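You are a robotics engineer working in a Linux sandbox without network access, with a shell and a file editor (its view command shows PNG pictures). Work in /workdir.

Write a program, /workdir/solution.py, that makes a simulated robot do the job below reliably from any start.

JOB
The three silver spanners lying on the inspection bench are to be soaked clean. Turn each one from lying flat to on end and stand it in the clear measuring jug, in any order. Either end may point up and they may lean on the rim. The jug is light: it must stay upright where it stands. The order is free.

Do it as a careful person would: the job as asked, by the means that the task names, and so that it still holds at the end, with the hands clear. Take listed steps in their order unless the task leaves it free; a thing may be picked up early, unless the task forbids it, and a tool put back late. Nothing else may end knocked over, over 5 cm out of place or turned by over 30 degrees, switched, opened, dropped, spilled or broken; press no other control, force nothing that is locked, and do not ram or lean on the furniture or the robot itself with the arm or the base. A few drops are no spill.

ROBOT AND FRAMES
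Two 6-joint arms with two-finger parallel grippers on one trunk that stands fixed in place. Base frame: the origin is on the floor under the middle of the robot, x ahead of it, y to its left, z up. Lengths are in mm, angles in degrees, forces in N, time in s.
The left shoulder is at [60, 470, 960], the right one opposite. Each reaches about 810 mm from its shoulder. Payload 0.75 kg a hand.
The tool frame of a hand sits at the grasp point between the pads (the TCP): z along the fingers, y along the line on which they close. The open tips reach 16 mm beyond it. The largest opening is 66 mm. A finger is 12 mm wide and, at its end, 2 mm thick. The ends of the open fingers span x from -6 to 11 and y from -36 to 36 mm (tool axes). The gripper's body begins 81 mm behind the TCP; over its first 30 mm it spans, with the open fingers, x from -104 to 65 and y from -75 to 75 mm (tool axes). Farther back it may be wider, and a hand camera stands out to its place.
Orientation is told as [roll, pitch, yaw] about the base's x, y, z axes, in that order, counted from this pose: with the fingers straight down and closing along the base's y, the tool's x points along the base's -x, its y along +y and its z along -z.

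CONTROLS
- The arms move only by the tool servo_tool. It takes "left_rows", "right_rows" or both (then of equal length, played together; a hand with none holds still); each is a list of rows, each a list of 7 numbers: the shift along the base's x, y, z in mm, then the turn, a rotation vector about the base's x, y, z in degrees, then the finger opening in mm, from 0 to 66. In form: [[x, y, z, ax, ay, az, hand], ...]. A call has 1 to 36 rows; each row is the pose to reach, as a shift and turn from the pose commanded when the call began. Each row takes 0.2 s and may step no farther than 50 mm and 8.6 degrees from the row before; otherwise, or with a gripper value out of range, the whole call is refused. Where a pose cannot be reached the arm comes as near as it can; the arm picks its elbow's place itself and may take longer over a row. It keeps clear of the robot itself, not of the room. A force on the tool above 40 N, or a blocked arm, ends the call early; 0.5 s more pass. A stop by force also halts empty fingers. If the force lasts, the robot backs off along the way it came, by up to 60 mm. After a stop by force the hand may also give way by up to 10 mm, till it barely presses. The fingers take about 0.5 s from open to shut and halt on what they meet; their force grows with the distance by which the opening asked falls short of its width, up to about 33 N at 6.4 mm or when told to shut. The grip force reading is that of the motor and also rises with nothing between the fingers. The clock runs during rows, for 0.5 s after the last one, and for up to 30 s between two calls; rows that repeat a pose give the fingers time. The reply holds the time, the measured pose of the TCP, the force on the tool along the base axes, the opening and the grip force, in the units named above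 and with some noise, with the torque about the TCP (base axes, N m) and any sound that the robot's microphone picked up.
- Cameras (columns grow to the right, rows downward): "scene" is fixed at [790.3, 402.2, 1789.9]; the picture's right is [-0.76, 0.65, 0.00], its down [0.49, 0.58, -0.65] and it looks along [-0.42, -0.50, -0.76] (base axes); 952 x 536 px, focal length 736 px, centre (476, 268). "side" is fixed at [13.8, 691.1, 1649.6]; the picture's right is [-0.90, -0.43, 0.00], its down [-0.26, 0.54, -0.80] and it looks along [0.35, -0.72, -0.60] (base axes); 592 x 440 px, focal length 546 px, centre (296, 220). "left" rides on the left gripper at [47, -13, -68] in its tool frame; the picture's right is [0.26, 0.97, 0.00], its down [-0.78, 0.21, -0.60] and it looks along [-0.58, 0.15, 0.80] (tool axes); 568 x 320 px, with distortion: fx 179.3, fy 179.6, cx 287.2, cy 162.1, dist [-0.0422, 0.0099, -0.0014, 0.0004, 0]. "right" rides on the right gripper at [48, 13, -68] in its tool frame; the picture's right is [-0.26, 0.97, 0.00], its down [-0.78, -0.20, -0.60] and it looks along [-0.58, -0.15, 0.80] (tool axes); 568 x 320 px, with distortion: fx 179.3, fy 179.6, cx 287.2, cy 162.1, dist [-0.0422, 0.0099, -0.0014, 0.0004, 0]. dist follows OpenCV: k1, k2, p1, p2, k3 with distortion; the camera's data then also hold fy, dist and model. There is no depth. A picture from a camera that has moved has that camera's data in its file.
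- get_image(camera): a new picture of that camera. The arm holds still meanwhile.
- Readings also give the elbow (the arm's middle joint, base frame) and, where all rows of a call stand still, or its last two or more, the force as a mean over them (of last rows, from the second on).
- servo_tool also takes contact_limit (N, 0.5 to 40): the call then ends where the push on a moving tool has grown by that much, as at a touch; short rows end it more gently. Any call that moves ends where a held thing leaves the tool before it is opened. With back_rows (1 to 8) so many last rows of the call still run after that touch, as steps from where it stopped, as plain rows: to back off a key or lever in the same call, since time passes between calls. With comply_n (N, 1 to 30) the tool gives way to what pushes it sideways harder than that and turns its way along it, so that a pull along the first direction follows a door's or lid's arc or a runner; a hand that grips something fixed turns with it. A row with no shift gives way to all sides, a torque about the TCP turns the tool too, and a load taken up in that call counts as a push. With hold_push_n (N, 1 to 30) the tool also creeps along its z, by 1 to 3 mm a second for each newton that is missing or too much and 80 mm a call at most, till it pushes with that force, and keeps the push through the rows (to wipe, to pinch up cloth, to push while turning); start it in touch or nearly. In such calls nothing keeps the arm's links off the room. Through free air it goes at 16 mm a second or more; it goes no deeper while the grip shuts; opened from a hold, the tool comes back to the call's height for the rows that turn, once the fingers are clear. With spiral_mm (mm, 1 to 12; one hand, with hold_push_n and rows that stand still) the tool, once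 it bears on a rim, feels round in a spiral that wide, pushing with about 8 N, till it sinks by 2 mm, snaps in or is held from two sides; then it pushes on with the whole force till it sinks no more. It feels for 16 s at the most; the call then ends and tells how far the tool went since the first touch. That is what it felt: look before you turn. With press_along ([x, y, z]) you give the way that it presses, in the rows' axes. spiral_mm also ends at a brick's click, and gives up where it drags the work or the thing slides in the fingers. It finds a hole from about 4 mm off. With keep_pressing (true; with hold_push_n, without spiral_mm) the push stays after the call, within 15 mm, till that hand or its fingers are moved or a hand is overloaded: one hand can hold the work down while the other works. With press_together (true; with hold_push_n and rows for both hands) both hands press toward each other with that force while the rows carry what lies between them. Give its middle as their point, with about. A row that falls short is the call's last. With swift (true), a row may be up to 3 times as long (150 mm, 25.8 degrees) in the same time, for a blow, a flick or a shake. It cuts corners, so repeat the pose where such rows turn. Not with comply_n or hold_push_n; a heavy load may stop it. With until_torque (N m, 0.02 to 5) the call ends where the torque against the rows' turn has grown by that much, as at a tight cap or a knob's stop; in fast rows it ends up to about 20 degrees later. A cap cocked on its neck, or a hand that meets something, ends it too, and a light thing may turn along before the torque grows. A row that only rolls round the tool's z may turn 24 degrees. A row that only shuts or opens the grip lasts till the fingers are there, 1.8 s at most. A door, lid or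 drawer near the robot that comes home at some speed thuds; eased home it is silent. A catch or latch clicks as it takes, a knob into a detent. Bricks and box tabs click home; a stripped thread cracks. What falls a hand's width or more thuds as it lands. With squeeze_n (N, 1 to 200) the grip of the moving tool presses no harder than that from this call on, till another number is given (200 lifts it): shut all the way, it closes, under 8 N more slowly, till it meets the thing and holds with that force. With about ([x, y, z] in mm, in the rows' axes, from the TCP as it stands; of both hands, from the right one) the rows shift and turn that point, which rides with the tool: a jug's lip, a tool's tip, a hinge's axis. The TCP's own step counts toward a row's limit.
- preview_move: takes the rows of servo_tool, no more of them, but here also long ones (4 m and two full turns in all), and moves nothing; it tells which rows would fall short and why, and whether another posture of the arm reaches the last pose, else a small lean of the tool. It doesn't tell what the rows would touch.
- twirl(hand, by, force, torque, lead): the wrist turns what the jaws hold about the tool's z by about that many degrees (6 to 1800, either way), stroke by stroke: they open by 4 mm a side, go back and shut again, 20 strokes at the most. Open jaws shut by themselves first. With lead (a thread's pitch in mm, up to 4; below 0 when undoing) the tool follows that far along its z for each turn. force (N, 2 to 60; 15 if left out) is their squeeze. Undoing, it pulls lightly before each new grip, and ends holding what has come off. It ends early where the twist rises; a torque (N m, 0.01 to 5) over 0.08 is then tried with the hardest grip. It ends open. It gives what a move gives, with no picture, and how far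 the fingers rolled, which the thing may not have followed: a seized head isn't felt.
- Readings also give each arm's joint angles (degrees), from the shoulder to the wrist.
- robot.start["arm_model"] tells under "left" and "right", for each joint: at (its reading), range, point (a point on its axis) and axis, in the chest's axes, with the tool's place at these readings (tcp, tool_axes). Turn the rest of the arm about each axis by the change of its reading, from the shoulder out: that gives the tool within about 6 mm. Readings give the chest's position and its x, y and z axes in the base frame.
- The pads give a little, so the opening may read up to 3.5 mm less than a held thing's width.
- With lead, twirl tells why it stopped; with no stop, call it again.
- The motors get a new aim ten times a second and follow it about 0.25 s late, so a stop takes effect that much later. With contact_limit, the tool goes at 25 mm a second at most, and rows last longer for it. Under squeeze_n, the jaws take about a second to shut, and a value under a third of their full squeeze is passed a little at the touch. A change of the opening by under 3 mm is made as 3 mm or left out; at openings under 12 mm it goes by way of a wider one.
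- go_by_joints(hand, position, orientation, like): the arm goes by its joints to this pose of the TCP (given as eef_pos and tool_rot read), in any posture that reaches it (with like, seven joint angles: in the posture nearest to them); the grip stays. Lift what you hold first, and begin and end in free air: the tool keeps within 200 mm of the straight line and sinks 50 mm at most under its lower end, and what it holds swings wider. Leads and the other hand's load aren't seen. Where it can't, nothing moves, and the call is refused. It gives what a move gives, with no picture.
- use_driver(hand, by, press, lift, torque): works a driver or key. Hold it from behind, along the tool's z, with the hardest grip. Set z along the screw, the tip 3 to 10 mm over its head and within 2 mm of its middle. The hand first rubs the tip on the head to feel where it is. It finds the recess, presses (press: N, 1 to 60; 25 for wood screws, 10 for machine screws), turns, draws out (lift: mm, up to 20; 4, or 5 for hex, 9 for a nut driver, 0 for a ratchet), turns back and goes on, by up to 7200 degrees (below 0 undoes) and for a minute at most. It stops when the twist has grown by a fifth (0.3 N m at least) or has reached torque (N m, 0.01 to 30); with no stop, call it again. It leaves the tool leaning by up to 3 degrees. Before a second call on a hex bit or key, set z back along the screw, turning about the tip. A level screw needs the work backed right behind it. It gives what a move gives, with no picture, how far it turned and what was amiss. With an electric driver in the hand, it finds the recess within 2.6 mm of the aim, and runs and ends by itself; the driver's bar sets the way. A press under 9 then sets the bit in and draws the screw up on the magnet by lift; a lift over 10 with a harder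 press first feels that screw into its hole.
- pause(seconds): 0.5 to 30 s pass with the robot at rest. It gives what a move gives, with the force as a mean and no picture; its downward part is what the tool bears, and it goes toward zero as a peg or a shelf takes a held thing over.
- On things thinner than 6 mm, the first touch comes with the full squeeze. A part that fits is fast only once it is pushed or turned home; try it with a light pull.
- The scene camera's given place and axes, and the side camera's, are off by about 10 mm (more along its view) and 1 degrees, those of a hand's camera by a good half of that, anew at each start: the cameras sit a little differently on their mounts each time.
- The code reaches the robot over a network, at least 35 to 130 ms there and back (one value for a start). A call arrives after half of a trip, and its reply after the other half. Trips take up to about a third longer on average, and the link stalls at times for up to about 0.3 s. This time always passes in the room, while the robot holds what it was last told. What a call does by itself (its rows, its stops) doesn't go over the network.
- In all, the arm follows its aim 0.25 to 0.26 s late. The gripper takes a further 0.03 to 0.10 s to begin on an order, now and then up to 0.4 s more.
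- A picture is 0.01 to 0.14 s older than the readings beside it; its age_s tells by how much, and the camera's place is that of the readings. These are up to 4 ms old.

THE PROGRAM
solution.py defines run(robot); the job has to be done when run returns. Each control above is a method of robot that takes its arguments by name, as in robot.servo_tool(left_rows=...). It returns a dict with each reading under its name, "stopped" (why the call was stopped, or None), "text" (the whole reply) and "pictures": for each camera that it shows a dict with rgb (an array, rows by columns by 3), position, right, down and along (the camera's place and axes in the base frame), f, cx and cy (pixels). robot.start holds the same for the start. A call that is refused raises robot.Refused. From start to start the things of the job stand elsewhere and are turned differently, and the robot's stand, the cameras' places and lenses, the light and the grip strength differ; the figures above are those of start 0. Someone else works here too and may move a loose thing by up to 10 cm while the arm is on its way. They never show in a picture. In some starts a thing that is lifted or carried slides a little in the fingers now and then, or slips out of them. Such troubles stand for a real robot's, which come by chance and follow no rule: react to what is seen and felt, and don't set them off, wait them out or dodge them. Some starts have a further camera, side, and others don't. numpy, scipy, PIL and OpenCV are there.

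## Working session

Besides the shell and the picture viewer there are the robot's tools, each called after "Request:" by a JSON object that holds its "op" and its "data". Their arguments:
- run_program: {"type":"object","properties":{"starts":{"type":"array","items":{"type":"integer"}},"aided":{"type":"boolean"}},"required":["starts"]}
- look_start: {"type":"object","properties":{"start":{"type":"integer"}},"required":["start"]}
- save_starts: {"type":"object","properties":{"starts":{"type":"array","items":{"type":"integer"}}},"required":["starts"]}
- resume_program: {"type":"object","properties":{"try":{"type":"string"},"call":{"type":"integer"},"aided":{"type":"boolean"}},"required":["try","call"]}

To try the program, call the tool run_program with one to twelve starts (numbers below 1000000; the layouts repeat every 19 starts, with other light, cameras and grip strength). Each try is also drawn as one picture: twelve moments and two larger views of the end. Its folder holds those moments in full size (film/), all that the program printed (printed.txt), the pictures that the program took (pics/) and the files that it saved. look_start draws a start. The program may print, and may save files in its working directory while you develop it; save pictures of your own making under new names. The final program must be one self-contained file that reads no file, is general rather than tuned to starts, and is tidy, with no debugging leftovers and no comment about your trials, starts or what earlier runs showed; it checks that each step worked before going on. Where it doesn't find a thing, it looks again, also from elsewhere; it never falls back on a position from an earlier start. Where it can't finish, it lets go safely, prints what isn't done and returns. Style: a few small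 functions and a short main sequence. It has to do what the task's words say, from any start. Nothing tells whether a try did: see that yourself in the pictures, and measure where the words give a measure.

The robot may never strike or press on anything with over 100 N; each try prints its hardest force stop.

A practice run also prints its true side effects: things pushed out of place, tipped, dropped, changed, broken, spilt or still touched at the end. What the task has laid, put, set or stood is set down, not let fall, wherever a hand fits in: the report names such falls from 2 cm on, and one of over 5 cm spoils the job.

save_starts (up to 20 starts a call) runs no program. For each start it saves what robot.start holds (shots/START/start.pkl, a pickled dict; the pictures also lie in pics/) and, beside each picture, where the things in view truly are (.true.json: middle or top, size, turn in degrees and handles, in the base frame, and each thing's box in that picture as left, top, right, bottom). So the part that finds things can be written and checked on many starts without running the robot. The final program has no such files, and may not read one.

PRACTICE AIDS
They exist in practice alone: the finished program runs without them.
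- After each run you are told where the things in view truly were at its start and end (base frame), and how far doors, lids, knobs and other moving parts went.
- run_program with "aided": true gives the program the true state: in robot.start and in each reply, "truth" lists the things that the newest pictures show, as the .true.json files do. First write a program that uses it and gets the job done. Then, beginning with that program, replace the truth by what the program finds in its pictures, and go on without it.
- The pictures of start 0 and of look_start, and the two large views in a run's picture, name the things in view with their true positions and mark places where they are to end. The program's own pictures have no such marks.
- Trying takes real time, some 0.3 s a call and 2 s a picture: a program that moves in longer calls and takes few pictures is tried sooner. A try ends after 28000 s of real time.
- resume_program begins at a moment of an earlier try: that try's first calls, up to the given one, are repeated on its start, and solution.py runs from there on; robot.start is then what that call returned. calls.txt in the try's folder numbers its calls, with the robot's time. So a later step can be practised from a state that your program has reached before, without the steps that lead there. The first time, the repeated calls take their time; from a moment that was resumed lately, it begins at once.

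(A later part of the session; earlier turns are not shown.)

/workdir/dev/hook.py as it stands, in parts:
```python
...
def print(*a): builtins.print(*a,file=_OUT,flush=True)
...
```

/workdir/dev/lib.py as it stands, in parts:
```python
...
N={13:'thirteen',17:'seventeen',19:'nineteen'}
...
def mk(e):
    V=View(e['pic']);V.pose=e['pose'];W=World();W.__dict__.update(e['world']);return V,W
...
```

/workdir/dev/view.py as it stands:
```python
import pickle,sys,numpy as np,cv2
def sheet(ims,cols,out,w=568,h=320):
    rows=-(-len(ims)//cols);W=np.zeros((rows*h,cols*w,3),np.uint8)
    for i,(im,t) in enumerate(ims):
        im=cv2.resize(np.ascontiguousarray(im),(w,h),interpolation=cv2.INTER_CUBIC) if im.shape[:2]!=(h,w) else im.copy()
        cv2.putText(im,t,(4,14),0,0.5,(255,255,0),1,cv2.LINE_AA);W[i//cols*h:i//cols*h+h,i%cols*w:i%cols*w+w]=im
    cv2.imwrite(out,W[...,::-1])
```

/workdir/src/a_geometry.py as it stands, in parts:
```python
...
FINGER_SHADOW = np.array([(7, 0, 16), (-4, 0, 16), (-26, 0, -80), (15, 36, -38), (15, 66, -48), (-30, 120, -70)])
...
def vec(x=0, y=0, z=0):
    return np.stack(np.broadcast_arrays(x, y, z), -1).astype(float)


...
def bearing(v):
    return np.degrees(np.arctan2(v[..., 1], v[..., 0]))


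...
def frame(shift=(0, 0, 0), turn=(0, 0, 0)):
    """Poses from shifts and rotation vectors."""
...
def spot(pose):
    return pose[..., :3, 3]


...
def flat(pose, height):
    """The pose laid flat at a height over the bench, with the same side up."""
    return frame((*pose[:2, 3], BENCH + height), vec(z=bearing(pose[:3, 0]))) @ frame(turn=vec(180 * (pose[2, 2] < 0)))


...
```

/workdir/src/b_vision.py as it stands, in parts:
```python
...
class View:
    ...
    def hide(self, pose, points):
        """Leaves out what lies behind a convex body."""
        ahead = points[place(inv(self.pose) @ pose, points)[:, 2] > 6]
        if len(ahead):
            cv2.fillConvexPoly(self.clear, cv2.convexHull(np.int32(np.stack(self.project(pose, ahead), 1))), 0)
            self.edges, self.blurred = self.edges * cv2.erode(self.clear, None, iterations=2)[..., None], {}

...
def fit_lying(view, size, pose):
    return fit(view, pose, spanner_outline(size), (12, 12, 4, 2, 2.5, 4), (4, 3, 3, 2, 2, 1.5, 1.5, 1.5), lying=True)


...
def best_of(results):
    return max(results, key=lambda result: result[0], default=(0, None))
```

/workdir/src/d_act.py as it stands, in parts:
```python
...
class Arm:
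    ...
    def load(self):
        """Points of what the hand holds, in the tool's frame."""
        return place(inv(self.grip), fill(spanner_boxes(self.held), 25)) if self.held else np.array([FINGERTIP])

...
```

```bash
cd /workdir && cat src/d_act.py; cat dev/hook.py; cat mk.sh br.sh
```

```text
# ---------------------------------------------------------------- moving

class Setback(Exception):
    """A step that did not work and is to be tried again."""


class Arm:
    """An arm with its hand camera. Moves count from the measured pose, which takes up the give of the soft joints."""

    def __init__(self, robot, hand, world):
        self.robot, self.hand, self.world = robot, hand, world
        self.held = self.grip = self.first_grip = self.origin = self.target = None
        self.view = self.empty_view = self.mount = None
        self.jaws, self.mounts, self.way_out, self.sag = OPEN, [], [], frame()
        self.read(robot.start)

    def read(self, reply):
        turn = euler("xyz", *reply[self.hand + "_tool_rot"]).as_rotvec(degrees=True)
        self.tool = frame(reply[self.hand + "_eef_pos"]) @ self.sag @ frame(turn=turn) @ frame(turn=vec(y=180))
        self.opening, self.push = reply[self.hand + "_opening"], reply[self.hand + "_ft_force"][2]

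    def servo(self, rows, **options):
        rows = np.asarray(rows, float)
        aims = spot(self.tool) + rows[:, :3]
        try:
            reply = self.robot.servo_tool(**{self.hand + "_rows": rows.tolist()}, **options)
        except self.robot.Refused as refusal:
            raise Setback(refusal) from None
        self.read(reply)
        if self.held and self.opening < 1.2:
            self.note_loss()
            raise Setback("the spanner slipped out")
        if reply["stopped"] and rows[:, :3].any():
            self.world.bumps.append(aims[:norm(aims - spot(self.tool), axis=1).argmin() + 3][-1])
            self.world.knocks += 1
        if reply["stopped"]:
            raise Setback(reply["stopped"])

    def note_loss(self):
        """A spanner that slipped out is sought where it came from, unless it was well down in the jug."""
        if self.target is not None:
            self.world.standing.update([self.target])
        lowest = min(place(self.tool, self.load()), key=lambda point: point[2]) - spot(self.world.jug)
        if self.target is None or norm(lowest[:2]) > JUG_FOOT or lowest[2] > JUG_HEIGHT / 3:
            self.world.dropped.add(self.held)
            self.world.lying[self.held] = self.origin
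        self.held = None

    def play(self, poses):
        start = self.tool
        for i in range(0, len(poses), 36):
            self.servo([[*(spot(pose) - spot(start)), *turn_between(start, pose), self.jaws] for pose in poses[i:i + 36]])
            start = poses[i:i + 36][-1]

    def follow(self, route, step):
        effort = np.cumsum([max(norm(spot(b) - spot(a)) / step, norm(turn_between(a, b)) / 6) for a, b in zip(route, route[1:])])
        self.play(route[1:][np.searchsorted(effort, np.linspace(0, effort[-1], int(effort[-1]) + 2)[1:])])

    def glide(self, goal, step):
        part = np.linspace(0, 1, 200)[:, None]
        shift, turn = spot(goal) - spot(self.tool), turn_between(self.tool, goal)
        self.follow(frame(part * shift) @ about(spot(self.tool), part * turn) @ self.tool, step)

    def is_at(self, goal, within):
        return norm(spot(goal) - spot(self.tool)) < within and norm(turn_between(self.tool, goal)) < min(0.7 * within, 10)

    def move(self, goal, step=12, within=5):
        """Goes straight to the goal and makes up for what friction leaves."""
        for _ in range(3):
            if not self.is_at(goal, within):
                self.glide(goal, step)

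    def reach(self, goal, step=12, within=5):
        self.move(goal, step, within)
        if not self.is_at(goal, within + 15):
            raise Setback("the arm did not get there")

    def load(self):
        """Points of what the hand holds, in the tool's frame."""
        return place(inv(self.grip), fill(spanner_boxes(self.held), 25)) if self.held else np.array([FINGERTIP])

    def travel(self, goal):
        route = plan_route(self.world, self, goal)
        if route is None:
            self.world.bumps.append(spot(goal))
            raise Setback("there is no clear way")
        self.follow(route, 20 if self.held else 30)
        self.reach(goal, within=8)

    def withdraw(self):
        """Lets go of what is not to be held and leaves jug or bench by the way noted; only then do empty fingers open wide."""
        if not self.held and self.jaws == 0 and self.opening > 1.2:
            self.set_jaws(min(self.opening + 14, WIDEST))
        while self.way_out:
            self.reach(self.way_out[0], 8, 14)
            del self.way_out[0]
        if not self.held:
            self.set_jaws(OPEN)

    def set_jaws(self, opening):
        if opening != self.jaws:
            self.jaws = opening
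            self.play([self.tool] * 2)

    def meets(self, goal, step, slack):
        """Sinks on toward the goal and tells whether something holds the hand up; if so, it takes the push off."""
        self.glide(raised(goal, min(self.tool[2, 3] - goal[2, 3], 0)), step)
        short = self.tool[2, 3] - goal[2, 3]
        if short > slack:
            self.glide(raised(self.tool, short + 1), 20)
        return short > slack

    def seat(self, goal):
        """Sinks to the goal or a little beyond till borne from below; tells whether it is."""
        return any(self.meets(raised(goal, -depth), 4, 4.5) for depth in (6, 12, 18, 24, 30))

    def pinch(self):
        """Feels for the bench and shuts the jaws with their tips kept lightly on it."""
        self.jaws = 0
        self.servo([[0, 0, 0, 0, 0, 0, jaws] for jaws in [OPEN] * 7 + [0] * 5], hold_push_n=3, press_along=[0, 0, -1])

    def look(self):
        """The hand camera's view past fingers and load, placed by where it has seen the open fingertips."""
        self.view = view = take_view(self.robot, self.hand)
        if not self.held:
            self.empty_view = view
            if len(self.mounts) < 5:
                self.mounts.append(find_mount(view, self.tool, self.opening))
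        self.mount = best_of(self.mounts + [(0.15, inv(self.tool) @ view.pose)])[1]
        view.pose, view.pivot = self.tool @ self.mount, spot(self.tool @ frame(vec(z=10)))
        if self.held:
            self.note_slide()
            for box in spanner_boxes(self.held):
                view.hide(self.tool @ inv(self.grip), fill([box], 8))
        for side in (1, -1):
            view.hide(self.tool, (FINGER_SHADOW + vec(y=self.opening / 2)) * (1, side, 1))
        return view

    def look_from(self, lookout):
        """Goes to a place in free air and looks; empty fingers open wide meanwhile."""
        self.travel(lookout)
        jaws = self.jaws
        self.set_jaws(jaws if self.held else WIDEST)
        self.jaws = jaws
        return self.look()

    def note_slide(self):
        """Measures how the spanner lies in the fingers, between which it can slide and swing."""
        swings = about(vec(2, 0, 10), vec(y=[-8, 0, 8, 18, 28]))
        guesses = [*(self.tool @ swings @ inv(self.grip)), self.tool @ inv(self.grip) @ frame(turn=vec(180))]
        score, pose = best_of(fit_held(self.view, self.held, guess) for guess in guesses)
        swing = norm(np.cross(pose[:3, 0], guesses[1][:3, 0]))
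        if score > 0.165 + 0.05 * swing:
            self.grip = squared(inv(pose) @ self.tool)
        return score, pose


def take_view(robot, camera):
    return View(robot.get_image(camera=camera)["pictures"][camera])


# ---------------------------------------------------------------- keeping track

def tell_apart(world, found):
    """The sizes that best suit the lengths of the spanners found, and the places where each was last."""
    scores, lengths, poses = zip(*found)
    doubts = np.interp(scores, (0.6, 0.95), (0.1, 0.025))

    def misfit(sizes):
        scales = np.divide(lengths, [LENGTHS[size] for size in sizes])
        common = np.average(scales, weights=doubts ** -2)
        moves = [min(norm(spot(pose) - spot(world.lying[size])), 60) if size in world.lying else 200 if size in world.standing else 40
                 for size, pose in zip(sizes, poses)]
        return np.sum(((scales - common) / doubts) ** 2 + np.divide(moves, 30) ** 2) + (common - 1) ** 2 / (0.0025 + doubts.min() ** 2)

    return min(permutations(LENGTHS, len(found)), key=misfit)


def note_spanners(world, view):
    """Notes the lying spanners in view and gives their sizes. A faint match doesn't turn a known one end for end."""
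    found = [item for item in find_spanners(view) if not (world.standing and behind_jug(view, world.jug, item[2]))]
    found = [item for i, item in enumerate(found[:3]) if i < 3 - len(world.standing) or item[0] > 0.8]
    seen = {}
    for size, (score, length, pose) in zip(found and tell_apart(world, found), found):
        old = world.lying.get(size, pose)
        if abs(length / LENGTHS[size] - 1) < 0.15:
            seen[size] = old if score < 0.8 and overlap(old, pose) and old[:3, 0] @ pose[:3, 0] < 0 else pose
    kept = {size: old for size, old in world.lying.items() if not any(overlap(old, pose) for pose in seen.values())}
    world.lying = kept | seen
    return seen


def behind_jug(view, jug, pose):
    sight = np.linspace(spot(pose), spot(view.pose), 200) - spot(jug)
    return np.any((norm(sight[:, :2], axis=1) < JUG_FOOT) & (sight[:, 2] < JUG_HEIGHT + 20))


def note_jug(world, arm, least=0.18):
    """Finds the jug anew in the hand's view and tells whether it stands upright. Its axis shows how far the hand sags."""
    score, pose = fit_jug(arm.view, world.jug, 14, 2.5)
    if score < 0.25 and (moved := find_jug(arm.view, world.jug[:2, 3] + [[-130], [130]]))[0] > max(least, score) + 0.03:
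        score, pose = moved
    score_upright, pose = fit_jug(arm.view, flat(pose, 0), 8, np.interp(score, (0.16, 0.26), (1, 2.5)))
    if max(score, score_upright) < least or abs(spot(inv(pose) @ arm.tool)[2] - arm.tool[2, 3] + BENCH) > 20:
        return False
    sag = np.degrees(np.cross(pose[:3, 2], vec(z=1)))
    upright = about(spot(arm.tool), sag)
    world.jug = frame((*spot(upright @ pose)[:2], BENCH))
    arm.sag, arm.tool = frame(turn=sag) @ arm.sag, upright @ arm.tool
    arm.view.pose = frame(spot(world.jug - upright @ pose)) @ upright @ arm.view.pose
    return True


def check_jug(arm, world, tool):
    """Looks at the jug from one place after another till it is seen standing."""
    for lookout, least in zip(plan_jug_looks(world, arm, tool), (0.18, 0.16, 0.14)):
        arm.look_from(lookout)
        if note_jug(world, arm, least):
            return
    world.jug_lost = True
    raise Setback("the jug is not in sight")


def check_standing(arm, world):
    """Looks whether the jug still stands, and how the spanner that went in last has come to rest."""
    (size, pose), arm.target = arm.target, None
    check_jug(arm, world, arm.tool)
    score, seen = fit_standing(arm.view, size, pose, world.jug)
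    if score > 0.18:
        world.standing[size] = seen


def park(arm, inward=-15):
    """Folds the arm up over its shoulder, away from the things on the bench, and only then swings it round."""
    postures = grid([350, 400], range(-75, 76, 5), [10], [0], [108], [0])
    for pan in (posture(arm.hand, arm.tool)[1], -inward * np.sign(SHOULDERS[arm.hand][1])):
        astray = abs(postures[:, 1] - pan) / 15 - postures[:, 0] / 100
        arm.travel(next(cheapest(arm.world, arm.hand, tool_at(arm.hand, postures), astray)))


def survey(arms, world):
    """Looks the bench over with every camera; each time but the first from other places."""
    robot = arms[0].robot
    world.surveys += 1
    if world.surveys > 1:
        swings = dict(zip(SHOULDERS, LOOKOUTS[(world.surveys - 2) % len(LOOKOUTS)]))
        for arm in sorted(arms, key=lambda arm: swings[arm.hand]):
            park(arm, swings[arm.hand])
    fixed = [take_view(robot, camera) for camera in ("scene", "side") if camera in robot.start["pictures"]]
    near = [arm.look() for arm in arms]
    if world.press is None:
        world.press = find_press(fixed + near)
    for views, least in ((fixed, 0.18), (near, 0.24)):
        score, jug = best_of(map(find_jug, views if world.jug_lost else []))
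        if score > least:
            world.jug, world.jug_lost = frame((*spot(jug)[:2], BENCH)), False
    for i, view in enumerate(fixed + near):
        if i == 0 or len(world.lying) + len(world.standing) < len(LENGTHS):
            note_spanners(world, view)


# ---------------------------------------------------------------- the job

def choose(arms, world):
    """Looks at the next spanner from above, with the arm that suits it put first; gives (size, grip, where to lay it first or None)."""
    hand, size, grip, _ = plan_pick(world, [arm.hand for arm in arms])
    arms.sort(key=lambda arm: arm.hand != hand)
    arm, other = arms
    world.tries[size] += 1
    if min(norm((spot(other.tool) - spot(pose))[:2]) for pose in (world.lying[size], world.jug)) < 400:
        park(other)
    for lookout in plan_high_looks(world, arm, size, grip):
        arm.look_from(lookout)
        note_jug(world, arm)
        seen = note_spanners(world, arm.view)
        for pose in (face_up(world.lying[size]) for size in seen):
            if len(world.places) < 4 and not any(overlap(pose, known) for known in world.places):
                world.places.append(pose)
        if size in seen:
            return plan_pick(world, [hand])[1:]
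    world.lying.pop(size, None)
    survey(arms, world)
    raise Setback("the spanner is not where it was")


def straddle(arm, world, size, grip):
    """Sets the open fingertips on the bench astride the shank and sees how far they are off the plan, along and across it."""
    spanner = face_up(world.lying[size])
    tool = spanner @ grip
    arm.reach(raised(tool, 34))
    arm.way_out = [lifted(arm.hand, tool, 70)]
    arm.reach(raised(tool, 18), 6, 3)
    arm.glide(raised(tool, -2), 4)
    if arm.tool[2, 3] > tool[2, 3] + 5 and arm.push < 18:
        arm.glide(tool, 4)
    score, seen = fit_astride(arm.look(), size, world.lying[size])
    if score < 0.19 - 0.03 * world.tries[size]:
        raise Setback("the spanner is not between the fingers as planned")
    world.lying[size] = frame((spot(seen) - spot(spanner)) * (0.7, 0.7, 0)) @ world.lying[size]
    return spot((inv(face_up(world.lying[size])) @ arm.tool - grip) @ frame(FINGERTIP))[:2]


def close_in(arm, world, size, grip):
    """Checks the spanner's place from near."""
    spanner = world.lying[size]
    for lookout in plan_near_looks(world, arm, size, grip):
        view = arm.look_from(lookout)
        score, seen = best_of(fit_lying(view, size, guess) for guess in spanner @ frame(vec(y=[0, -14, 14])))
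        if score > max(0.55 - 0.1 * world.tries[size], 0.2) and norm(spot(seen) - spot(spanner)) < 34:
            world.lying[size] = flat(seen, 6)
            return
        if world.tries[size] < 2:
            break
    raise Setback("the spanner has moved")


def grasp(arm, world, size, grip):
    """Takes the spanner by the edges of its shank."""
    close_in(arm, world, size, grip)
    along, across = straddle(arm, world, size, grip)
    if abs(across) > 9 or not -7 < along * np.sign(grip[0, 0]) < 11:
        along, across = straddle(arm, world, size, grip)
    arm.pinch()
    if not 1.2 < arm.opening < 1.2 * size + 1:
        world.bumps.append(spot(arm.tool))
        raise Setback("the fingers missed the shank")
    tool = face_up(world.lying[size]) @ frame(vec(along)) @ grip
    arm.grip = arm.first_grip = squared(inv(world.lying.pop(size)) @ tool)
    arm.held, arm.origin, arm.target = size, flat(tool @ inv(arm.grip), 6), None
    world.standing.pop(size, None)
    world.dropped.discard(size)
    world.tries[size], world.snags, world.surveys = 0, [], 1


def lay_down(arm, world, goal):
    """Carries the spanner low to a place on the bench and lets go. One that is held on its edge is rolled over first."""
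    goal = face_up(goal) @ inv(face_up(arm.origin)) @ arm.origin
    tool = goal @ arm.first_grip
    if arm.tool[2, 3] < BENCH + 40:
        arm.move(raised(arm.tool, 18), 8)
    else:
        arm.travel(lifted(arm.hand, tool, 70 + max(BENCH - place(tool, arm.load())[:, 2].min(), 0)))
    arm.way_out, arm.target = [lifted(arm.hand, tool, 70)], None
    arm.reach(raised(tool, 24), 8)
    arm.seat(tool)
    if arm.opening < 8:
        rolled = raised(about(spot(goal), np.outer([30, -30], goal[:3, 0])) @ arm.tool, 10)
        arm.move(rolled[world.cost(arm.hand, rolled).argmin()])
    world.lying[arm.held], arm.held = goal, None
    arm.withdraw()


def line_up(arm, world):
    """Turns the held spanner on end beside the jug, looks at both, and brings it over the mouth; gives the way in."""
    if arm.tool[2, 3] < BENCH + 120:
        arm.move(lifted(arm.hand, arm.tool, 60), within=30)
    arm.look()
    before = spot(world.jug)
    check_jug(arm, world, plan_stand(world, arm.hand, arm.held, arm.grip)[1][-2] @ arm.grip)
    if norm(spot(world.jug) - before) > 45:
        raise Setback("the jug has moved")
    cost, way = plan_stand(world, arm.hand, arm.held, arm.grip, arm.tool)
    end_on = abs(arm.grip[0, 2]) > 0.77
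    if cost + 150 * end_on > 50 * 2 ** world.regrips:
        world.regrips += 1
        lay_down(arm, world, arm.origin)
        raise Setback("the spanner sits badly in the fingers")
    arm.target = arm.held, way[-1]
    arm.travel(world.jug @ way[0] @ arm.grip)
    arm.look()
    return plan_stand(world, arm.hand, arm.held, arm.grip, arm.tool)[1]


def lower(arm, world, way):
    """Lowers the spanner into the jug and tells whether it is felt on the floor."""
    over, *descent, floor, _ = (world.jug @ pose @ arm.grip for pose in way)
    arm.reach(over, 10)
    arm.way_out = [over]
    arm.glide(descent[0], 10)
    for tool in descent:
        if arm.meets(tool, 10, 28) or not arm.is_at(tool, 5) and arm.meets(tool, 10, 10):
            return False
    return arm.seat(floor) and arm.tool[2, 3] < floor[2, 3] + 8.5 + 5 * len(world.snags)


def stand(arm, world, way):
    """Stands the spanner on the jug's floor, lets it lean on the rim and draws the hand out."""
    if not lower(arm, world, way):
        world.snags.append((arm.held, way[-2]))
        raise Setback("the spanner did not reach the jug's floor")
    world.standing[arm.held], arm.held = way[-1], None
    arm.way_out = [raised(arm.tool, up) @ frame(vec(z=-back)) for up, back in ((35, 12), (60, 100))]
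    arm.withdraw()


def next_step(arms, world, last):
    arm = arms[0]
    arm.withdraw()
    if arm.held:
        world.tries[arm.held] += 1
        if last or world.jug_lost or world.tries[arm.held] > 4 or arm.opening < 8:
            lay_down(arm, world, arm.origin)
        else:
            stand(arm, world, line_up(arm, world))
    elif last:
        return True
    elif arm.target:
        check_standing(arm, world)
    elif world.lying and not world.jug_lost and (world.press is not None or world.surveys > 3):
        size, grip, goal = choose(arms, world)
        grasp(arms[0], world, size, grip)
        if goal is not None:
            lay_down(arms[0], world, goal)
    else:
        survey(arms, world)
        return not world.missing() or world.surveys > len(LOOKOUTS) and (world.jug_lost or not world.lying)


def run(robot):
    world = World()
    arms = sorted((Arm(robot, hand, world) for hand in SHOULDERS), key=lambda arm: abs(arm.tool[1, 3]))
    for steps_left in range(STEPS, 0, -1):
        try:
            if next_step(arms, world, last=steps_left <= 4 or world.knocks >= KNOCKS):
                break
        except Setback as setback:
            print("Trying again:", setback)
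    for part in world.missing():
        print("Not done:", part)

# ---- dev hooks
import pickle,builtins,time as _time,sys as _sys,traceback as _tb
np.set_printoptions(precision=1,suppress=True,linewidth=220)
_OUT=open('out.txt','w');_LOG=[];_T={};_S={'n':0,'t':0}
def print(*a): builtins.print(*a,file=_OUT,flush=True)
_N={13:'thirteen',17:'seventeen',19:'nineteen'}
def _who():
    f=_sys._getframe(2);o=[]
    while f and f.f_code.co_name not in('run',):
        if f.f_code.co_name not in('play','follow','w','<dictcomp>','servo','move','glide','meets','<genexpr>'):o.append(f.f_code.co_name)
        f=f.f_back
    return '/'.join(o[::-1][-2:])
def _truth(r):
    t=r.get('truth')
    if not t:return ''
    t=t['things'] if isinstance(t,dict) else t;o=''
    for x in t:
        k=x['name'].replace('oil ','oil').split()[0];old=_T.get(k);_T[k]=x
        if 'tilt' in x and k!='steel' and old and (norm(np.subtract(old['centre'],x['centre']))>1.2 or abs(old['tilt']-x['tilt'])>1):o+=f" [{k[:5]} {np.int32(x['centre'])} y{x['yaw']:.0f} t{x['tilt']} z{x['foot_top_z'][0]-860:.0f}]"
    return o
class _Proxy:
    def __init__(s,r):s.r=r;s.start=r.start;s.Refused=r.Refused;_truth(r.start)
    def servo_tool(s,**k):
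        r=s.r.servo_tool(**k);h='left' if 'left_rows' in k else 'right';_S['n']+=1;rows=k[h+'_rows']
        print(f"  #{_S['n']} {r['t']:.0f}s {_who()} {h[0]} n{len(rows)} d{np.int32(np.round(rows[-1]))} p{np.int32(np.round(r[h+'_eef_pos']))} F{np.int32(r[h+'_ft_force'])} o{r[h+'_opening']}",r['stopped'] or '',_truth(r))
        return r
    def get_image(s,camera):
        r=s.r.get_image(camera=camera);_S['n']+=1;print(f"  #{_S['n']} pic {camera}",_truth(r));return r
def _wrap(name,after,owner=None):
    f=getattr(owner,name) if owner else globals()[name]
    def w(*a,**k):
        t=_time.process_time();r=f(*a,**k);m=after(r,*a,**k)
        if m:print(f'{name}: {m} ({_time.process_time()-t:.1f}s)')
        return r
    setattr(owner,name,w) if owner else globals().__setitem__(name,w)
def _look(v,arm,picture=None):
    import copy
    v.id=len(_LOG);_LOG.append(dict(pic=v.lens,pose=v.pose,tool=arm.tool,hand=arm.hand,open=arm.opening,held=arm.held,grip=arm.grip,truth=dict(_T),world=copy.deepcopy(arm.world.__dict__),who=_who(),n=_S['n']))
    if arm.held:print(f"note_grip: v{v.id} {_S['fs'][0]:.2f} {_g(inv(_S['fs'][1])@arm.tool)} true {spot(arm.grip@inv(arm.tool)@frame(_T[_N[arm.held]]['centre'])) if _T else ''}")
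    return f"view {v.id} {arm.hand} q{posture(arm.hand,arm.tool).round()}"+(f" mount {arm.mounts[-1][0]:.2f} {spot(arm.mounts[-1][1])}" if v.id<6 and arm.mounts else '')
_wrap('look',_look,Arm)
def _tj():
    J=_T.get('measuring');return np.array(J['centre'])-15*heading(J['yaw'])-vec(z=72) if J else 0
_wrap('note_jug',lambda r,w,v,*a:_S.__setitem__('jz',v.tool[2,3]-860-spot(inv(_S['fj'][1])@_LOG[-1]['tool'])[2]) or f"{r} {spot(w.jug)-_tj()} score {_S['fj'][0]:.2f} z {_S['jz']:.0f} sag {np.degrees(v.sag[:2,2])}")
_wrap('fit_jug',lambda r,*a:_S.__setitem__('fj',r))
_wrap('note_slide',lambda r,*a:_S.__setitem__('fs',r),Arm)
_wrap('fit_lying',lambda r,v,n,P,*a,**k:f"{r[0]:.2f} shift {spot(inv(face_up(P))@r[1])} turn {turn_between(P,r[1])} err {spot(r[1])-(_T[_N[n]]['centre'] if _N[n] in _T else 0)}")
_wrap('fit_astride',lambda r,v,n,P:f'{r[0]:.2f} {spot(inv(P)@r[1])}')
_wrap('fit_standing',lambda r,v,n,P,J:f"{r[0]:.2f} {norm(spot(P)+_tj()-_T[_N[n]]['centre']):.0f}->{norm(spot(r[1])+_tj()-_T[_N[n]]['centre']):.0f}" if _T else f'{r[0]:.2f}')
_wrap('straddle',lambda r,*a:f'{r}')
_wrap('find_spanners',lambda r,*a:_S.__setitem__('found',r))
_wrap('note_spanners',lambda r,w,v,*a:' '.join(f"{s:.2f}/{l:.0f}" for s,l,_ in _S['found'])+' -> '+' '.join(f"{n}:{spot(w.lying[n])-(_T[_N[n]]['centre'] if _N[n] in _T else 0)} y{bearing(w.lying[n][:3,0]):.0f}{'F' if w.lying[n][2,2]<0 else ''}" for n in r))
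def _g(G):return f"tip{place(G,np.array([FINGERTIP]))[0]} lean{np.degrees(np.arcsin(G[2,0]*np.sign(G[2,2]))):.0f} az{bearing(G[:3,0]):.0f} side{np.degrees(G[2,1]):.0f}"
_wrap('plan_pick',lambda r,*a:r and f"{r[0]} {r[1]} {_g(r[2])} {'' if r[3] is None else 'drag to '+str(spot(r[3]))}")
def _ps(r,W,h,n,G,*a):
    c,way=r;P=frame(spot(W.jug))@way[-2];fan=bearing(spot(W.jug)-SHOULDERS[h]);up=P[:3,0]*np.sign(P[2,0]);foot=frame(turn=vec(z=-fan))[:3,:3]@(spot(way[-2])-up*LENGTHS[n]/2)
    return a and f"{c:.1f} foot{foot[:2].round()} lean{np.degrees(np.arccos(up[2])):.0f} az{bearing(up)-fan:.0f} tool{bearing((P@G)[:3,2])-fan:.0f} q{posture(h,P@G).round()} entry{posture(h,frame(spot(W.jug))@way[0]@G).round()} centre {spot(way[-2])+_tj()}"
_wrap('plan_stand',_ps)
def _seat(r,arm,goal):
    if arm.held and _who().endswith('lower'):
        T=_T.get(_N[arm.held]);a=arm.look();f=fit_jug(a,arm.world.jug,8,2.5)
        return f"{r} high {arm.tool[2,3]-goal[2,3]:.0f} true {T['foot_top_z'][0]-860 if T else 0} jugz {_S.get('jz',0):.0f} inside score {f[0]:.2f} {spot(f[1])-spot(arm.world.jug)}"
_wrap('seat',_seat,Arm)
_run=run
def run(robot):
    try:_run(_Proxy(robot))
    except Exception:print(_tb.format_exc());builtins.print('CRASH')
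    finally:pickle.dump(_LOG,open('log.pkl','wb'))
#!/bin/sh
cd /workdir; cat src/a_geometry.py src/b_vision.py src/c_plan.py src/d_act.py > solution.py
[ "$1" = final ] || cat dev/hook.py $2 >> solution.py
python3 -m py_compile solution.py && wc -l solution.py
#!/bin/sh
for f in /workdir/runs/$1*/out.txt; do echo "== $(basename $(dirname $f))"; grep -E -e '^(Trying|Trace|  File|[A-Za-z]*Error|Not|seat:|fit_standing)' -e 'measu' -e 'stopped' $f | grep -v -e 'again: the spanner slipped' -e 'again: stopped' | sed -E 's/ \([0-9.]+s\)//; s/ +/ /g; s/\[ /[/g; s/ [0-9]+s / /; s/ [lr] n[0-9]+ d\[[^]]*\] p\[[^]]*\] F\[[^]]*\] o[0-9.]+//; s/; the commanded pose is now the measured one//; s/stopped in row.*held thing left the tool/SLIP/; s/stopped in row.*limit at/STOP/; s/\(the readings.*stop\)//; s/ jugz.*//; /SLIP/!s/ \[(thirt|seven|ninet)[^]]*\][^]]*\]//g; s/Trying again: the /!/; s/seat: True/seat/; s/fit_standing:/fs/' | uniq | tr '\n' ';'; echo; done
```

```bash
cd /workdir && ls dev && cat dev/ed.py && cat dev/t_hl.py && cat dev/t_held.py && cat /tmp/vC.py; cat dev/t_slot.py; cat dev/show.py; ls runs | tail -30
```

```text
base.py
cal.py
calib.pkl
data.py
e1.py
e2.py
e3.py
e4.py
e5.py
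e6.py
e7.py
e8.py
ed.py
hook.py
lib.py
shapes.py
shapes2.py
show.py
st_foot.py
st_seat.py
t_detect.py
t_edge.py
t_edge2.py
t_finger.py
t_h6.py
t_hand.py
t_hand2.py
t_hand3.py
t_hand4.py
t_hand5.py
t_held.py
t_hl.py
t_id.py
t_id2.py
t_j2.py
t_j3.py
t_jl.py
t_jug.py
t_last.py
t_last2.py
t_low.py
t_park.py
t_plan.py
t_pp.py
t_press.py
t_press2.py
t_rect.py
t_route.py
t_slot.py
t_standing.py
t_unpark.py
v_held.py
view.py
vis.py
def sub(f,*pairs):
    import glob
    f=glob.glob(f'/workdir/src/{f}_*.py')[0] if len(f)==1 else f;s=open(f).read()
    for a,b in zip(pairs[::2],pairs[1::2]):
        assert s.count(a)==1,(s.count(a),a);s=s.replace(a,b)
    open(f,'w').write(s)
def func(f,name,new):
    import glob,re
    f=glob.glob(f'/workdir/src/{f}_*.py')[0];s=open(f).read()
    m=re.search(rf'^( *)def {name}\(',s,re.M);ind=m.group(1)
    e=re.search(r'\n+(?= {0,%d}\S)|\n*\Z'%len(ind),s[m.end():])
    open(f,'w').write(s[:m.start()]+new.strip('\n')+s[m.end()+e.start():] if new else s[:m.start()]+s[m.end()+e.end():])
from lib import *
class A:pass
for r in sys.argv[1:]:
    L=logs(r);i=2;e=L[i];V,W=mk(e);a=A();a.hand=e['hand'];a.held=None;a.mount=inv(e['tool'])@e['pose']
    for side in (1,-1):V.hide(e['tool'],(FINGER_SHADOW+vec(y=21))*(1,side,1))
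    a.empty_view=V;h,s,g,_=plan_pick(W,[a.hand]);t=time.time();T=next(plan_high_looks(W,a,s,g));t=time.time()-t
    G=inv(face_up(W.lying[s]))@T;N_=inv(face_up(W.lying[s]))@next(plan_near_looks(W,a,s,g))
    print(r,h,s,spot(G).round(),turn_between(g,G).round(),posture(h,T).round(),[unseen(a,T[None],W.lying[s],spanner_outline(s),o)[0].round(2) for o in (15,50)],unseen(a,T[None],W.jug,jug_outline(vec(999)))[0].round(2),f'{t:.1f}s near',spot(N_-g).round(),turn_between(g,N_).round())
from lib import *
import os
def holds():
    H=[]
    for f in sorted(glob.glob('/workdir/runs/02[456]*/log.pkl')+glob.glob('/workdir/runs/03*/log.pkl')):
        L=pickle.load(open(f,'rb'))
        for i,e in enumerate(L[:-3]):
            if 'straddle' in e['who'] and L[i+1]['held'] and e['truth']:
                s=L[i+1]['held'];P=e['world']['lying'][s];G=squared(inv(P)@e['tool']);tip=place(G,np.array([FINGERTIP]))[0]
                G=frame(vec(z=-6*np.sign(P[2,2])-tip[2]))@G;seq=[]
                for j in range(i+1,len(L)):
                    if not L[j]['held']:break
                    if '_seat' not in L[j]['who']:seq.append((j,{k:L[j][k] for k in ('pic','pose','tool','open','hand')},L[j]['truth'][N[s]]['centre']))
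                if norm(seq[0][2]-spot(seq[0][1]['tool']))<90:H.append((f.split('/')[-2].replace('start',''),s,G,seq))
    return H
if not os.path.exists('/tmp/holds.pkl'):pickle.dump(holds(),open('/tmp/holds.pkl','wb'))
H=pickle.load(open('/tmp/holds.pkl','rb'))
H=[h for h in H if h[0]!='025_7' and (h[0],h[1])!=('025_18',17)]
rng=np.random.default_rng(1);H+=[(n,s,frame(vec(rng.normal()*3,0,rng.normal()))@G@about(vec(2,0,10),vec(y=rng.normal()*3)),q) for n,s,G,q in H]
if len(sys.argv)>2:exec(open(sys.argv[2]).read())
def one(k):
    name,s,G,seq=H[k];a=Arm.__new__(Arm);a.held,a.grip,a.first_grip=s,G,G;o=[]
    for j,e,t in seq[:4]:
        a.view=V=View(e['pic']);V.pose=e['pose'];a.tool=e['tool'];V.pivot=spot(a.tool@frame(vec(z=10)));a.opening=e['open'];a.mount=inv(a.tool)@V.pose
        g=a.grip;r=a.note_slide();err=spot(a.grip@inv(a.tool)@frame(t))*(np.sign(a.grip[0,0]),1,-np.sign(a.grip[2,2]))
        o.append((name,j,e['hand'][0]+str(s)+'RF'[int(G[0,0]>0)],r[0] if r else 0,a.grip is not g,err,place(a.grip,np.array([FINGERTIP]))[0]*(np.sign(a.grip[0,0]),1,-np.sign(a.grip[2,2])),np.degrees(np.arcsin(a.grip[2,0]*np.sign(a.grip[2,2])))))
    return o
if __name__=='__main__':
    from multiprocessing import Pool
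    R=Pool(2).map(one,range(len(H)),1);pickle.dump(R,open(f'/tmp/held_{sys.argv[1]}.pkl','wb'))
    A=[x for o in R for x in o[1:]];E=np.array([x[5] for x in A])[:,[0,2]];d=norm(E-np.median(E,0),axis=1)
    print(sys.argv[1],len(A),'med',np.median(E,0),'rms',np.sqrt(np.mean(d**2)).round(2),'>10,14,20:',[(d>t).sum() for t in (10,14,20)],'accepted',np.mean([x[4] for x in A]).round(2))
    print(' '.join(f"{x[0]}v{x[1]}{x[2]}:{x[3]:.2f}({x[5][0]:.0f},{x[5][2]:.0f})" for x,dd in zip(A,d) if dd>16))
import os
HID,PEN,TH,REC=eval(os.environ['P'])
def ns(self):
    if HID:self.view.hide(self.tool,(FINGER_SHADOW+vec(y=self.opening/2+HID))*(1,np.sign(self.mount[1,3]),1))
    spanner=inv(self.grip)
    if REC:spanner=spanner@frame(vec(z=spot(self.grip@frame(FINGERTIP))[2]-2*np.sign(self.grip[2,2])))
    swings = about(vec(2, 0, 10), vec(y=[-8, 0, 8, 18, 28]))
    guesses = [*(self.tool @ swings @ spanner), self.tool @ spanner @ frame(turn=vec(180))]
    fits=[fit_held(self.view, self.held, guess) for guess in guesses]
    score, pose = best_of((s-PEN*norm(np.cross(p[:3, 0], guesses[1][:3, 0])),p) for s,p in fits)
    if score > TH:
        self.grip = squared(inv(pose) @ self.tool)
    return score, pose
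Arm.note_slide=ns
from lib import *
if len(sys.argv)>2:exec(open(sys.argv[2]).read())
def one(f):
    L=pickle.load(open(f,'rb'));o=[];M={};done=set()
    for i,e in enumerate(L):
        V,W=mk(e)
        if 'check_jug' in e['who'] and not e['held']:
            V.pivot=spot(e['tool']@frame(vec(z=10)))
            for side in (1,-1):V.hide(e['tool'],(FINGER_SHADOW+vec(y=e['open']/2))*(1,side,1))
            js,J=fit_jug(V,W.jug,14,2.5);js,J=fit_jug(V,flat(J,0),8,2.5);J=J@frame(turn=vec(z=-bearing(J[:3,0])))
            s,P=list(W.standing.items())[-1];M[s]=fit_standing(V,s,P,J)[1]
        if '_seat' in e['who'] and W.standing and e['held'] not in done:
            s=e['held'];done.add(s);W.standing.update(M);c,way=plan_stand(W,e['hand'],s,e['grip'],e['tool'])
            fan=bearing(spot(W.jug)-SHOULDERS[e['hand']]);R=frame(turn=vec(z=-fan));im=np.full((200,200,3),255,np.uint8)
            px=lambda p:np.int32(np.c_[100-p[:,1]*1.3,125-p[:,0]*1.3])
            for r in (47,57):cv2.circle(im,(100,125),int(r*1.3),(150,150,150),1)
            for n,P,col in [(n,P,(0,0,255)) for n,P in W.standing.items()]+[(s,way[-2],(255,0,0))]:
                for part in spanner_outline(n):
                    for seg in part:cv2.polylines(im,[px(place(R@P,seg))],False,col,1,cv2.LINE_AA)
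            o.append((im,f"{f.split('/')[-2].replace('start','')} {e['hand'][0]} c{c:.0f}"))
    return o
from multiprocessing import Pool
ims=sum(Pool(2).map(one,sorted(sum([glob.glob(f'/workdir/runs/{a}*/log.pkl') for a in sys.argv[1].split(',')],[]))),[])
for im,t in ims:cv2.putText(im,t,(2,12),0,0.45,(0,0,0))
ims=[im for im,t in ims];ims+=[ims[0]*0]*(-len(ims)%7)
cv2.imwrite('/tmp/s.png',np.vstack([np.hstack(ims[i:i+7]) for i in range(0,len(ims),7)])[...,::-1])
from lib import *
ids=[(logs(r),i) for r,I in zip(sys.argv[1].split("+"),sys.argv[2].split("+")) for i in eval(I+",")];k=float(sys.argv[3]) if len(sys.argv)>3 else 1;ims=[]
for L,i in ids:
    e=L[i];V,_=mk(e);im=big(V,k);n=L[min(i+1,len(L)-1)];W=mk(n)[1]
    if len(sys.argv)<5:
        if W.jug is not None:djug(im,V,W.jug,(255,0,0),k)
        for s,P in W.lying.items():draw(im,V,P,spanner_outline(s),(0,0,255),k)
        for s,P in W.standing.items():
            if s!=e['held']:draw(im,V,frame(spot(W.jug))@P,spanner_outline(s),(255,0,255),k)
        if e['held']:draw(im,V,e['tool']@inv(n['grip']),spanner_outline(e['held']),(255,255,0),k)
    ims.append((im,f"{i} {e['who']}"))
sheet(ims,2 if k>1 else 3,'/tmp/s.png',int(568*k),int(320*k))
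025_start18
025_start5
025_start7
025_start9
026_start12
026_start18
026_start5
026_start7
026_start9
027_start200
027_start201
028_start7
029_start18
030_start18
031_start200
031_start302
031_start303
031_start304
031_start305
031_start306
031_start5
031_start7
032_start310
032_start311
032_start312
032_start313
032_start314
032_start315
032_start316
032_start317
```

```bash
cd /workdir/dev && cat lib.py && cat > t_flip.py <<'E'
from lib import *
def one(f):
    L=pickle.load(open(f,'rb'));o=[]
    for i,e in enumerate(L[:-1]):
        if 'close_in' in e['who'] and e['truth'] and 'straddle' in L[i+1]['who']:
            V,W=mk(e);V.pivot=spot(e['tool']@frame(vec(z=10)))
            for side in (1,-1):V.hide(e['tool'],(FINGER_SHADOW+vec(y=e['open']/2))*(1,side,1))
            W2=L[i+1]['world']['lying'];s=[s for s in W2 if s in W.lying and not np.allclose(W2[s],W.lying[s])]
            if not s:continue
            s=s[0];sc,seen=best_of(fit_lying(V,s,g) for g in W.lying[s]@frame(vec(y=[0,-14,14])))
            r=[fit_lying(V,s,g) for g in flat(seen,6)@frame(turn=[(180,0,0),(0,180,0),(0,0,180)])]
            T=e['truth'][N[s]];d=(bearing(seen[:3,0])-T['yaw']+180)%360-180
            o.append(f"{f.split('/')[-2]} v{i} {s} dyaw{d:.0f} tilt{T['tilt']} F{int(seen[2,2]<0)} {sc:.2f} | "+' '.join(f"{x[0]-sc:.2f}" for x in r))
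    return o
from multiprocessing import Pool
print('\n'.join(sum(Pool(2).map(one,sorted(glob.glob('/workdir/runs/03[12]*/log.pkl'))),[])))
E
export OMP_NUM_THREADS=1 OPENBLAS_NUM_THREADS=1; time python3 t_flip.py | sed 's/_start/_/'
```

```text
import sys,time,pickle,glob;sys.path.insert(0,'/workdir/dev')
from view import sheet
exec(''.join(open(f).read() for f in sorted(glob.glob('/workdir/src/*.py'))))
np.set_printoptions(precision=1,suppress=True,linewidth=200);cv2.setNumThreads(1)
N={13:'thirteen',17:'seventeen',19:'nineteen'}
def logs(r):return pickle.load(open(glob.glob(f'/workdir/runs/{r}*/log.pkl')[0] if '_' not in r else f'/workdir/runs/{r}/log.pkl','rb'))
def mk(e):
    V=View(e['pic']);V.pose=e['pose'];W=World();W.__dict__.update(e['world']);return V,W
def tj(e):
    J=e['truth']['measuring'];return frame(np.array(J['centre'])-15*heading(J['yaw'])-vec(z=72),vec(z=J['yaw']))
def draw(im,V,pose,parts,col,k=1):
    u,v=V.project(pose,np.concatenate(parts)[:,0])
    for a,b in zip(u,v):
        if abs(a)<2000 and abs(b)<2000:cv2.circle(im,(int((a+.5)*k*8-4),int((b+.5)*k*8-4)),5,col,-1,cv2.LINE_AA,3)
def big(V,k):return cv2.resize(V.rgb,None,fx=k,fy=k,interpolation=cv2.INTER_CUBIC)
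def djug(im,V,J,col,k=1):draw(im,V,J,jug_outline(spot(inv(J)@V.pose)),col,k)
031_200 v3 13 dyaw0 tilt1 F0 0.95 | -0.20 -0.34 -0.35
031_200 v11 17 dyaw1 tilt1 F0 0.89 | -0.19 -0.41 -0.39
031_200 v17 19 dyaw-0 tilt1 F0 0.65 | -0.07 -0.20 -0.21
031_200 v20 19 dyaw1 tilt1 F0 0.62 | -0.05 -0.11 -0.07
031_200 v23 19 dyaw-4 tilt1 F0 0.60 | -0.17 -0.18 -0.16
031_200 v26 19 dyaw1 tilt1 F0 0.56 | -0.07 -0.12 -0.13
031_200 v29 19 dyaw2 tilt1 F0 0.56 | -0.02 -0.01 -0.08
031_200 v32 17 dyaw2 tilt175 F1 0.50 | -0.12 -0.14 -0.18
031_200 v35 17 dyaw4 tilt179 F1 0.73 | -0.13 -0.21 -0.21
031_200 v43 19 dyaw0 tilt1 F0 0.87 | -0.22 -0.33 -0.32
031_302 v5 13 dyaw3 tilt1 F0 0.84 | -0.07 -0.34 -0.34
031_302 v13 17 dyaw4 tilt1 F0 0.79 | -0.06 -0.41 -0.42
031_302 v21 19 dyaw4 tilt1 F0 0.65 | -0.02 -0.31 -0.28
031_302 v24 19 dyaw2 tilt1 F0 0.54 | 0.05 -0.07 -0.05
031_302 v27 19 dyaw5 tilt1 F0 0.62 | -0.07 -0.21 -0.25
031_303 v5 17 dyaw-4 tilt1 F0 0.67 | -0.07 -0.24 -0.24
031_303 v13 13 dyaw-3 tilt1 F0 0.70 | -0.00 -0.12 -0.12
031_303 v21 19 dyaw-2 tilt1 F0 0.74 | -0.14 -0.24 -0.31
031_303 v24 19 dyaw-2 tilt1 F0 0.84 | -0.22 -0.32 -0.33
031_304 v3 13 dyaw1 tilt1 F0 0.88 | -0.13 -0.40 -0.32
031_304 v11 17 dyaw1 tilt1 F0 0.77 | -0.12 -0.36 -0.37
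031_304 v19 19 dyaw-0 tilt1 F0 0.75 | -0.12 -0.35 -0.33
031_304 v22 19 dyaw1 tilt1 F0 0.71 | -0.08 -0.29 -0.33
031_305 v3 13 dyaw-3 tilt1 F0 0.90 | -0.14 -0.19 -0.26
031_305 v11 17 dyaw-3 tilt1 F0 0.66 | -0.08 -0.19 -0.15
031_305 v19 19 dyaw-2 tilt1 F0 0.72 | -0.13 -0.23 -0.28
031_305 v22 19 dyaw-3 tilt1 F0 0.87 | -0.24 -0.38 -0.41
031_306 v3 13 dyaw2 tilt1 F0 0.88 | -0.08 -0.40 -0.37
031_306 v11 17 dyaw3 tilt1 F0 0.90 | -0.15 -0.47 -0.50
031_306 v19 19 dyaw1 tilt1 F0 0.79 | -0.16 -0.42 -0.19
031_306 v22 19 dyaw0 tilt1 F0 0.57 | -0.14 -0.20 -0.19
031_5 v5 13 dyaw2 tilt1 F0 0.81 | -0.14 -0.20 -0.21
031_5 v8 13 dyaw3 tilt1 F0 0.82 | -0.08 -0.27 -0.34
031_5 v16 17 dyaw2 tilt1 F0 0.74 | -0.01 -0.29 -0.31
031_5 v19 17 dyaw-0 tilt1 F0 0.48 | 0.01 0.03 0.05
031_5 v27 19 dyaw4 tilt1 F0 0.89 | -0.13 -0.49 -0.45
031_5 v32 19 dyaw1 tilt1 F0 0.54 | -0.07 -0.04 0.00
031_7 v3 13 dyaw-4 tilt1 F0 1.02 | -0.20 -0.46 -0.48
031_7 v11 17 dyaw-3 tilt1 F0 0.91 | -0.16 -0.37 -0.41
031_7 v15 17 dyaw-3 tilt1 F0 0.94 | -0.18 -0.42 -0.43
031_7 v23 19 dyaw-3 tilt1 F0 0.85 | -0.19 -0.32 -0.37
031_7 v26 19 dyaw-3 tilt1 F0 0.88 | -0.22 -0.36 -0.40
031_7 v29 19 dyaw-3 tilt1 F0 0.90 | -0.22 -0.40 -0.43
032_310 v3 13 dyaw2 tilt1 F0 0.86 | -0.03 -0.35 -0.32
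032_310 v11 17 dyaw1 tilt1 F0 0.84 | -0.05 -0.35 -0.41
032_310 v19 19 dyaw-6 tilt1 F0 0.60 | -0.12 -0.09 -0.14
032_310 v22 19 dyaw-8 tilt1 F0 0.72 | -0.18 -0.18 -0.24
032_311 v3 13 dyaw-4 tilt1 F0 0.93 | -0.15 -0.35 -0.37
032_311 v6 13 dyaw-4 tilt1 F0 0.98 | -0.16 -0.42 -0.43
032_311 v18 17 dyaw-3 tilt1 F0 0.89 | -0.16 -0.42 -0.42
032_311 v26 19 dyaw179 tilt1 F1 0.50 | -0.02 0.11 0.07
032_312 v3 13 dyaw-2 tilt1 F0 0.90 | -0.13 -0.37 -0.41
032_312 v13 17 dyaw-0 tilt1 F0 0.55 | 0.13 -0.22 -0.18
032_312 v21 19 dyaw-3 tilt1 F0 0.84 | -0.16 -0.39 -0.23
032_312 v24 19 dyaw-3 tilt1 F0 0.91 | -0.25 -0.51 -0.49
032_313 v3 13 dyaw2 tilt1 F0 0.91 | -0.11 -0.37 -0.42
032_313 v11 17 dyaw3 tilt1 F0 0.88 | -0.06 -0.45 -0.48
032_313 v21 19 dyaw2 tilt1 F0 0.71 | -0.13 -0.20 -0.28
032_314 v3 13 dyaw1 tilt1 F0 0.87 | -0.16 -0.28 -0.30
032_314 v12 17 dyaw0 tilt1 F0 0.77 | -0.05 -0.36 -0.34
032_314 v20 19 dyaw1 tilt1 F0 0.76 | -0.20 -0.29 -0.35
032_315 v3 13 dyaw-2 tilt1 F0 0.90 | -0.06 -0.40 -0.41
032_315 v11 17 dyaw-6 tilt1 F0 0.68 | -0.04 -0.17 -0.14
032_315 v19 19 dyaw-6 tilt1 F0 0.71 | -0.10 -0.17 -0.19
032_315 v25 19 dyaw-6 tilt1 F0 0.71 | -0.15 -0.30 -0.39
032_315 v28 19 dyaw-7 tilt1 F0 0.80 | -0.20 -0.40 -0.37
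032_316 v3 13 dyaw-3 tilt1 F0 0.89 | -0.05 -0.38 -0.41
032_316 v11 17 dyaw-2 tilt1 F0 0.83 | -0.07 -0.42 -0.43
032_316 v19 19 dyaw-3 tilt1 F0 0.84 | -0.14 -0.42 -0.28
032_316 v22 19 dyaw-3 tilt1 F0 0.85 | -0.17 -0.44 -0.36
032_317 v3 13 dyaw-3 tilt1 F0 0.96 | -0.17 -0.41 -0.38
032_317 v11 17 dyaw-4 tilt1 F0 0.92 | -0.19 -0.43 -0.47
032_317 v19 19 dyaw-4 tilt1 F0 0.77 | -0.21 -0.29 -0.41
032_317 v23 19 dyaw-1 tilt179 F1 0.86 | -0.15 -0.38 -0.37
real	0m25.841s
user	0m43.237s
sys	0m3.442s
```

```bash
cd /workdir/dev && python3 show.py 032_start311+031_start5 25,26+19,32 1.3 raw
```

```text
(no output)
```

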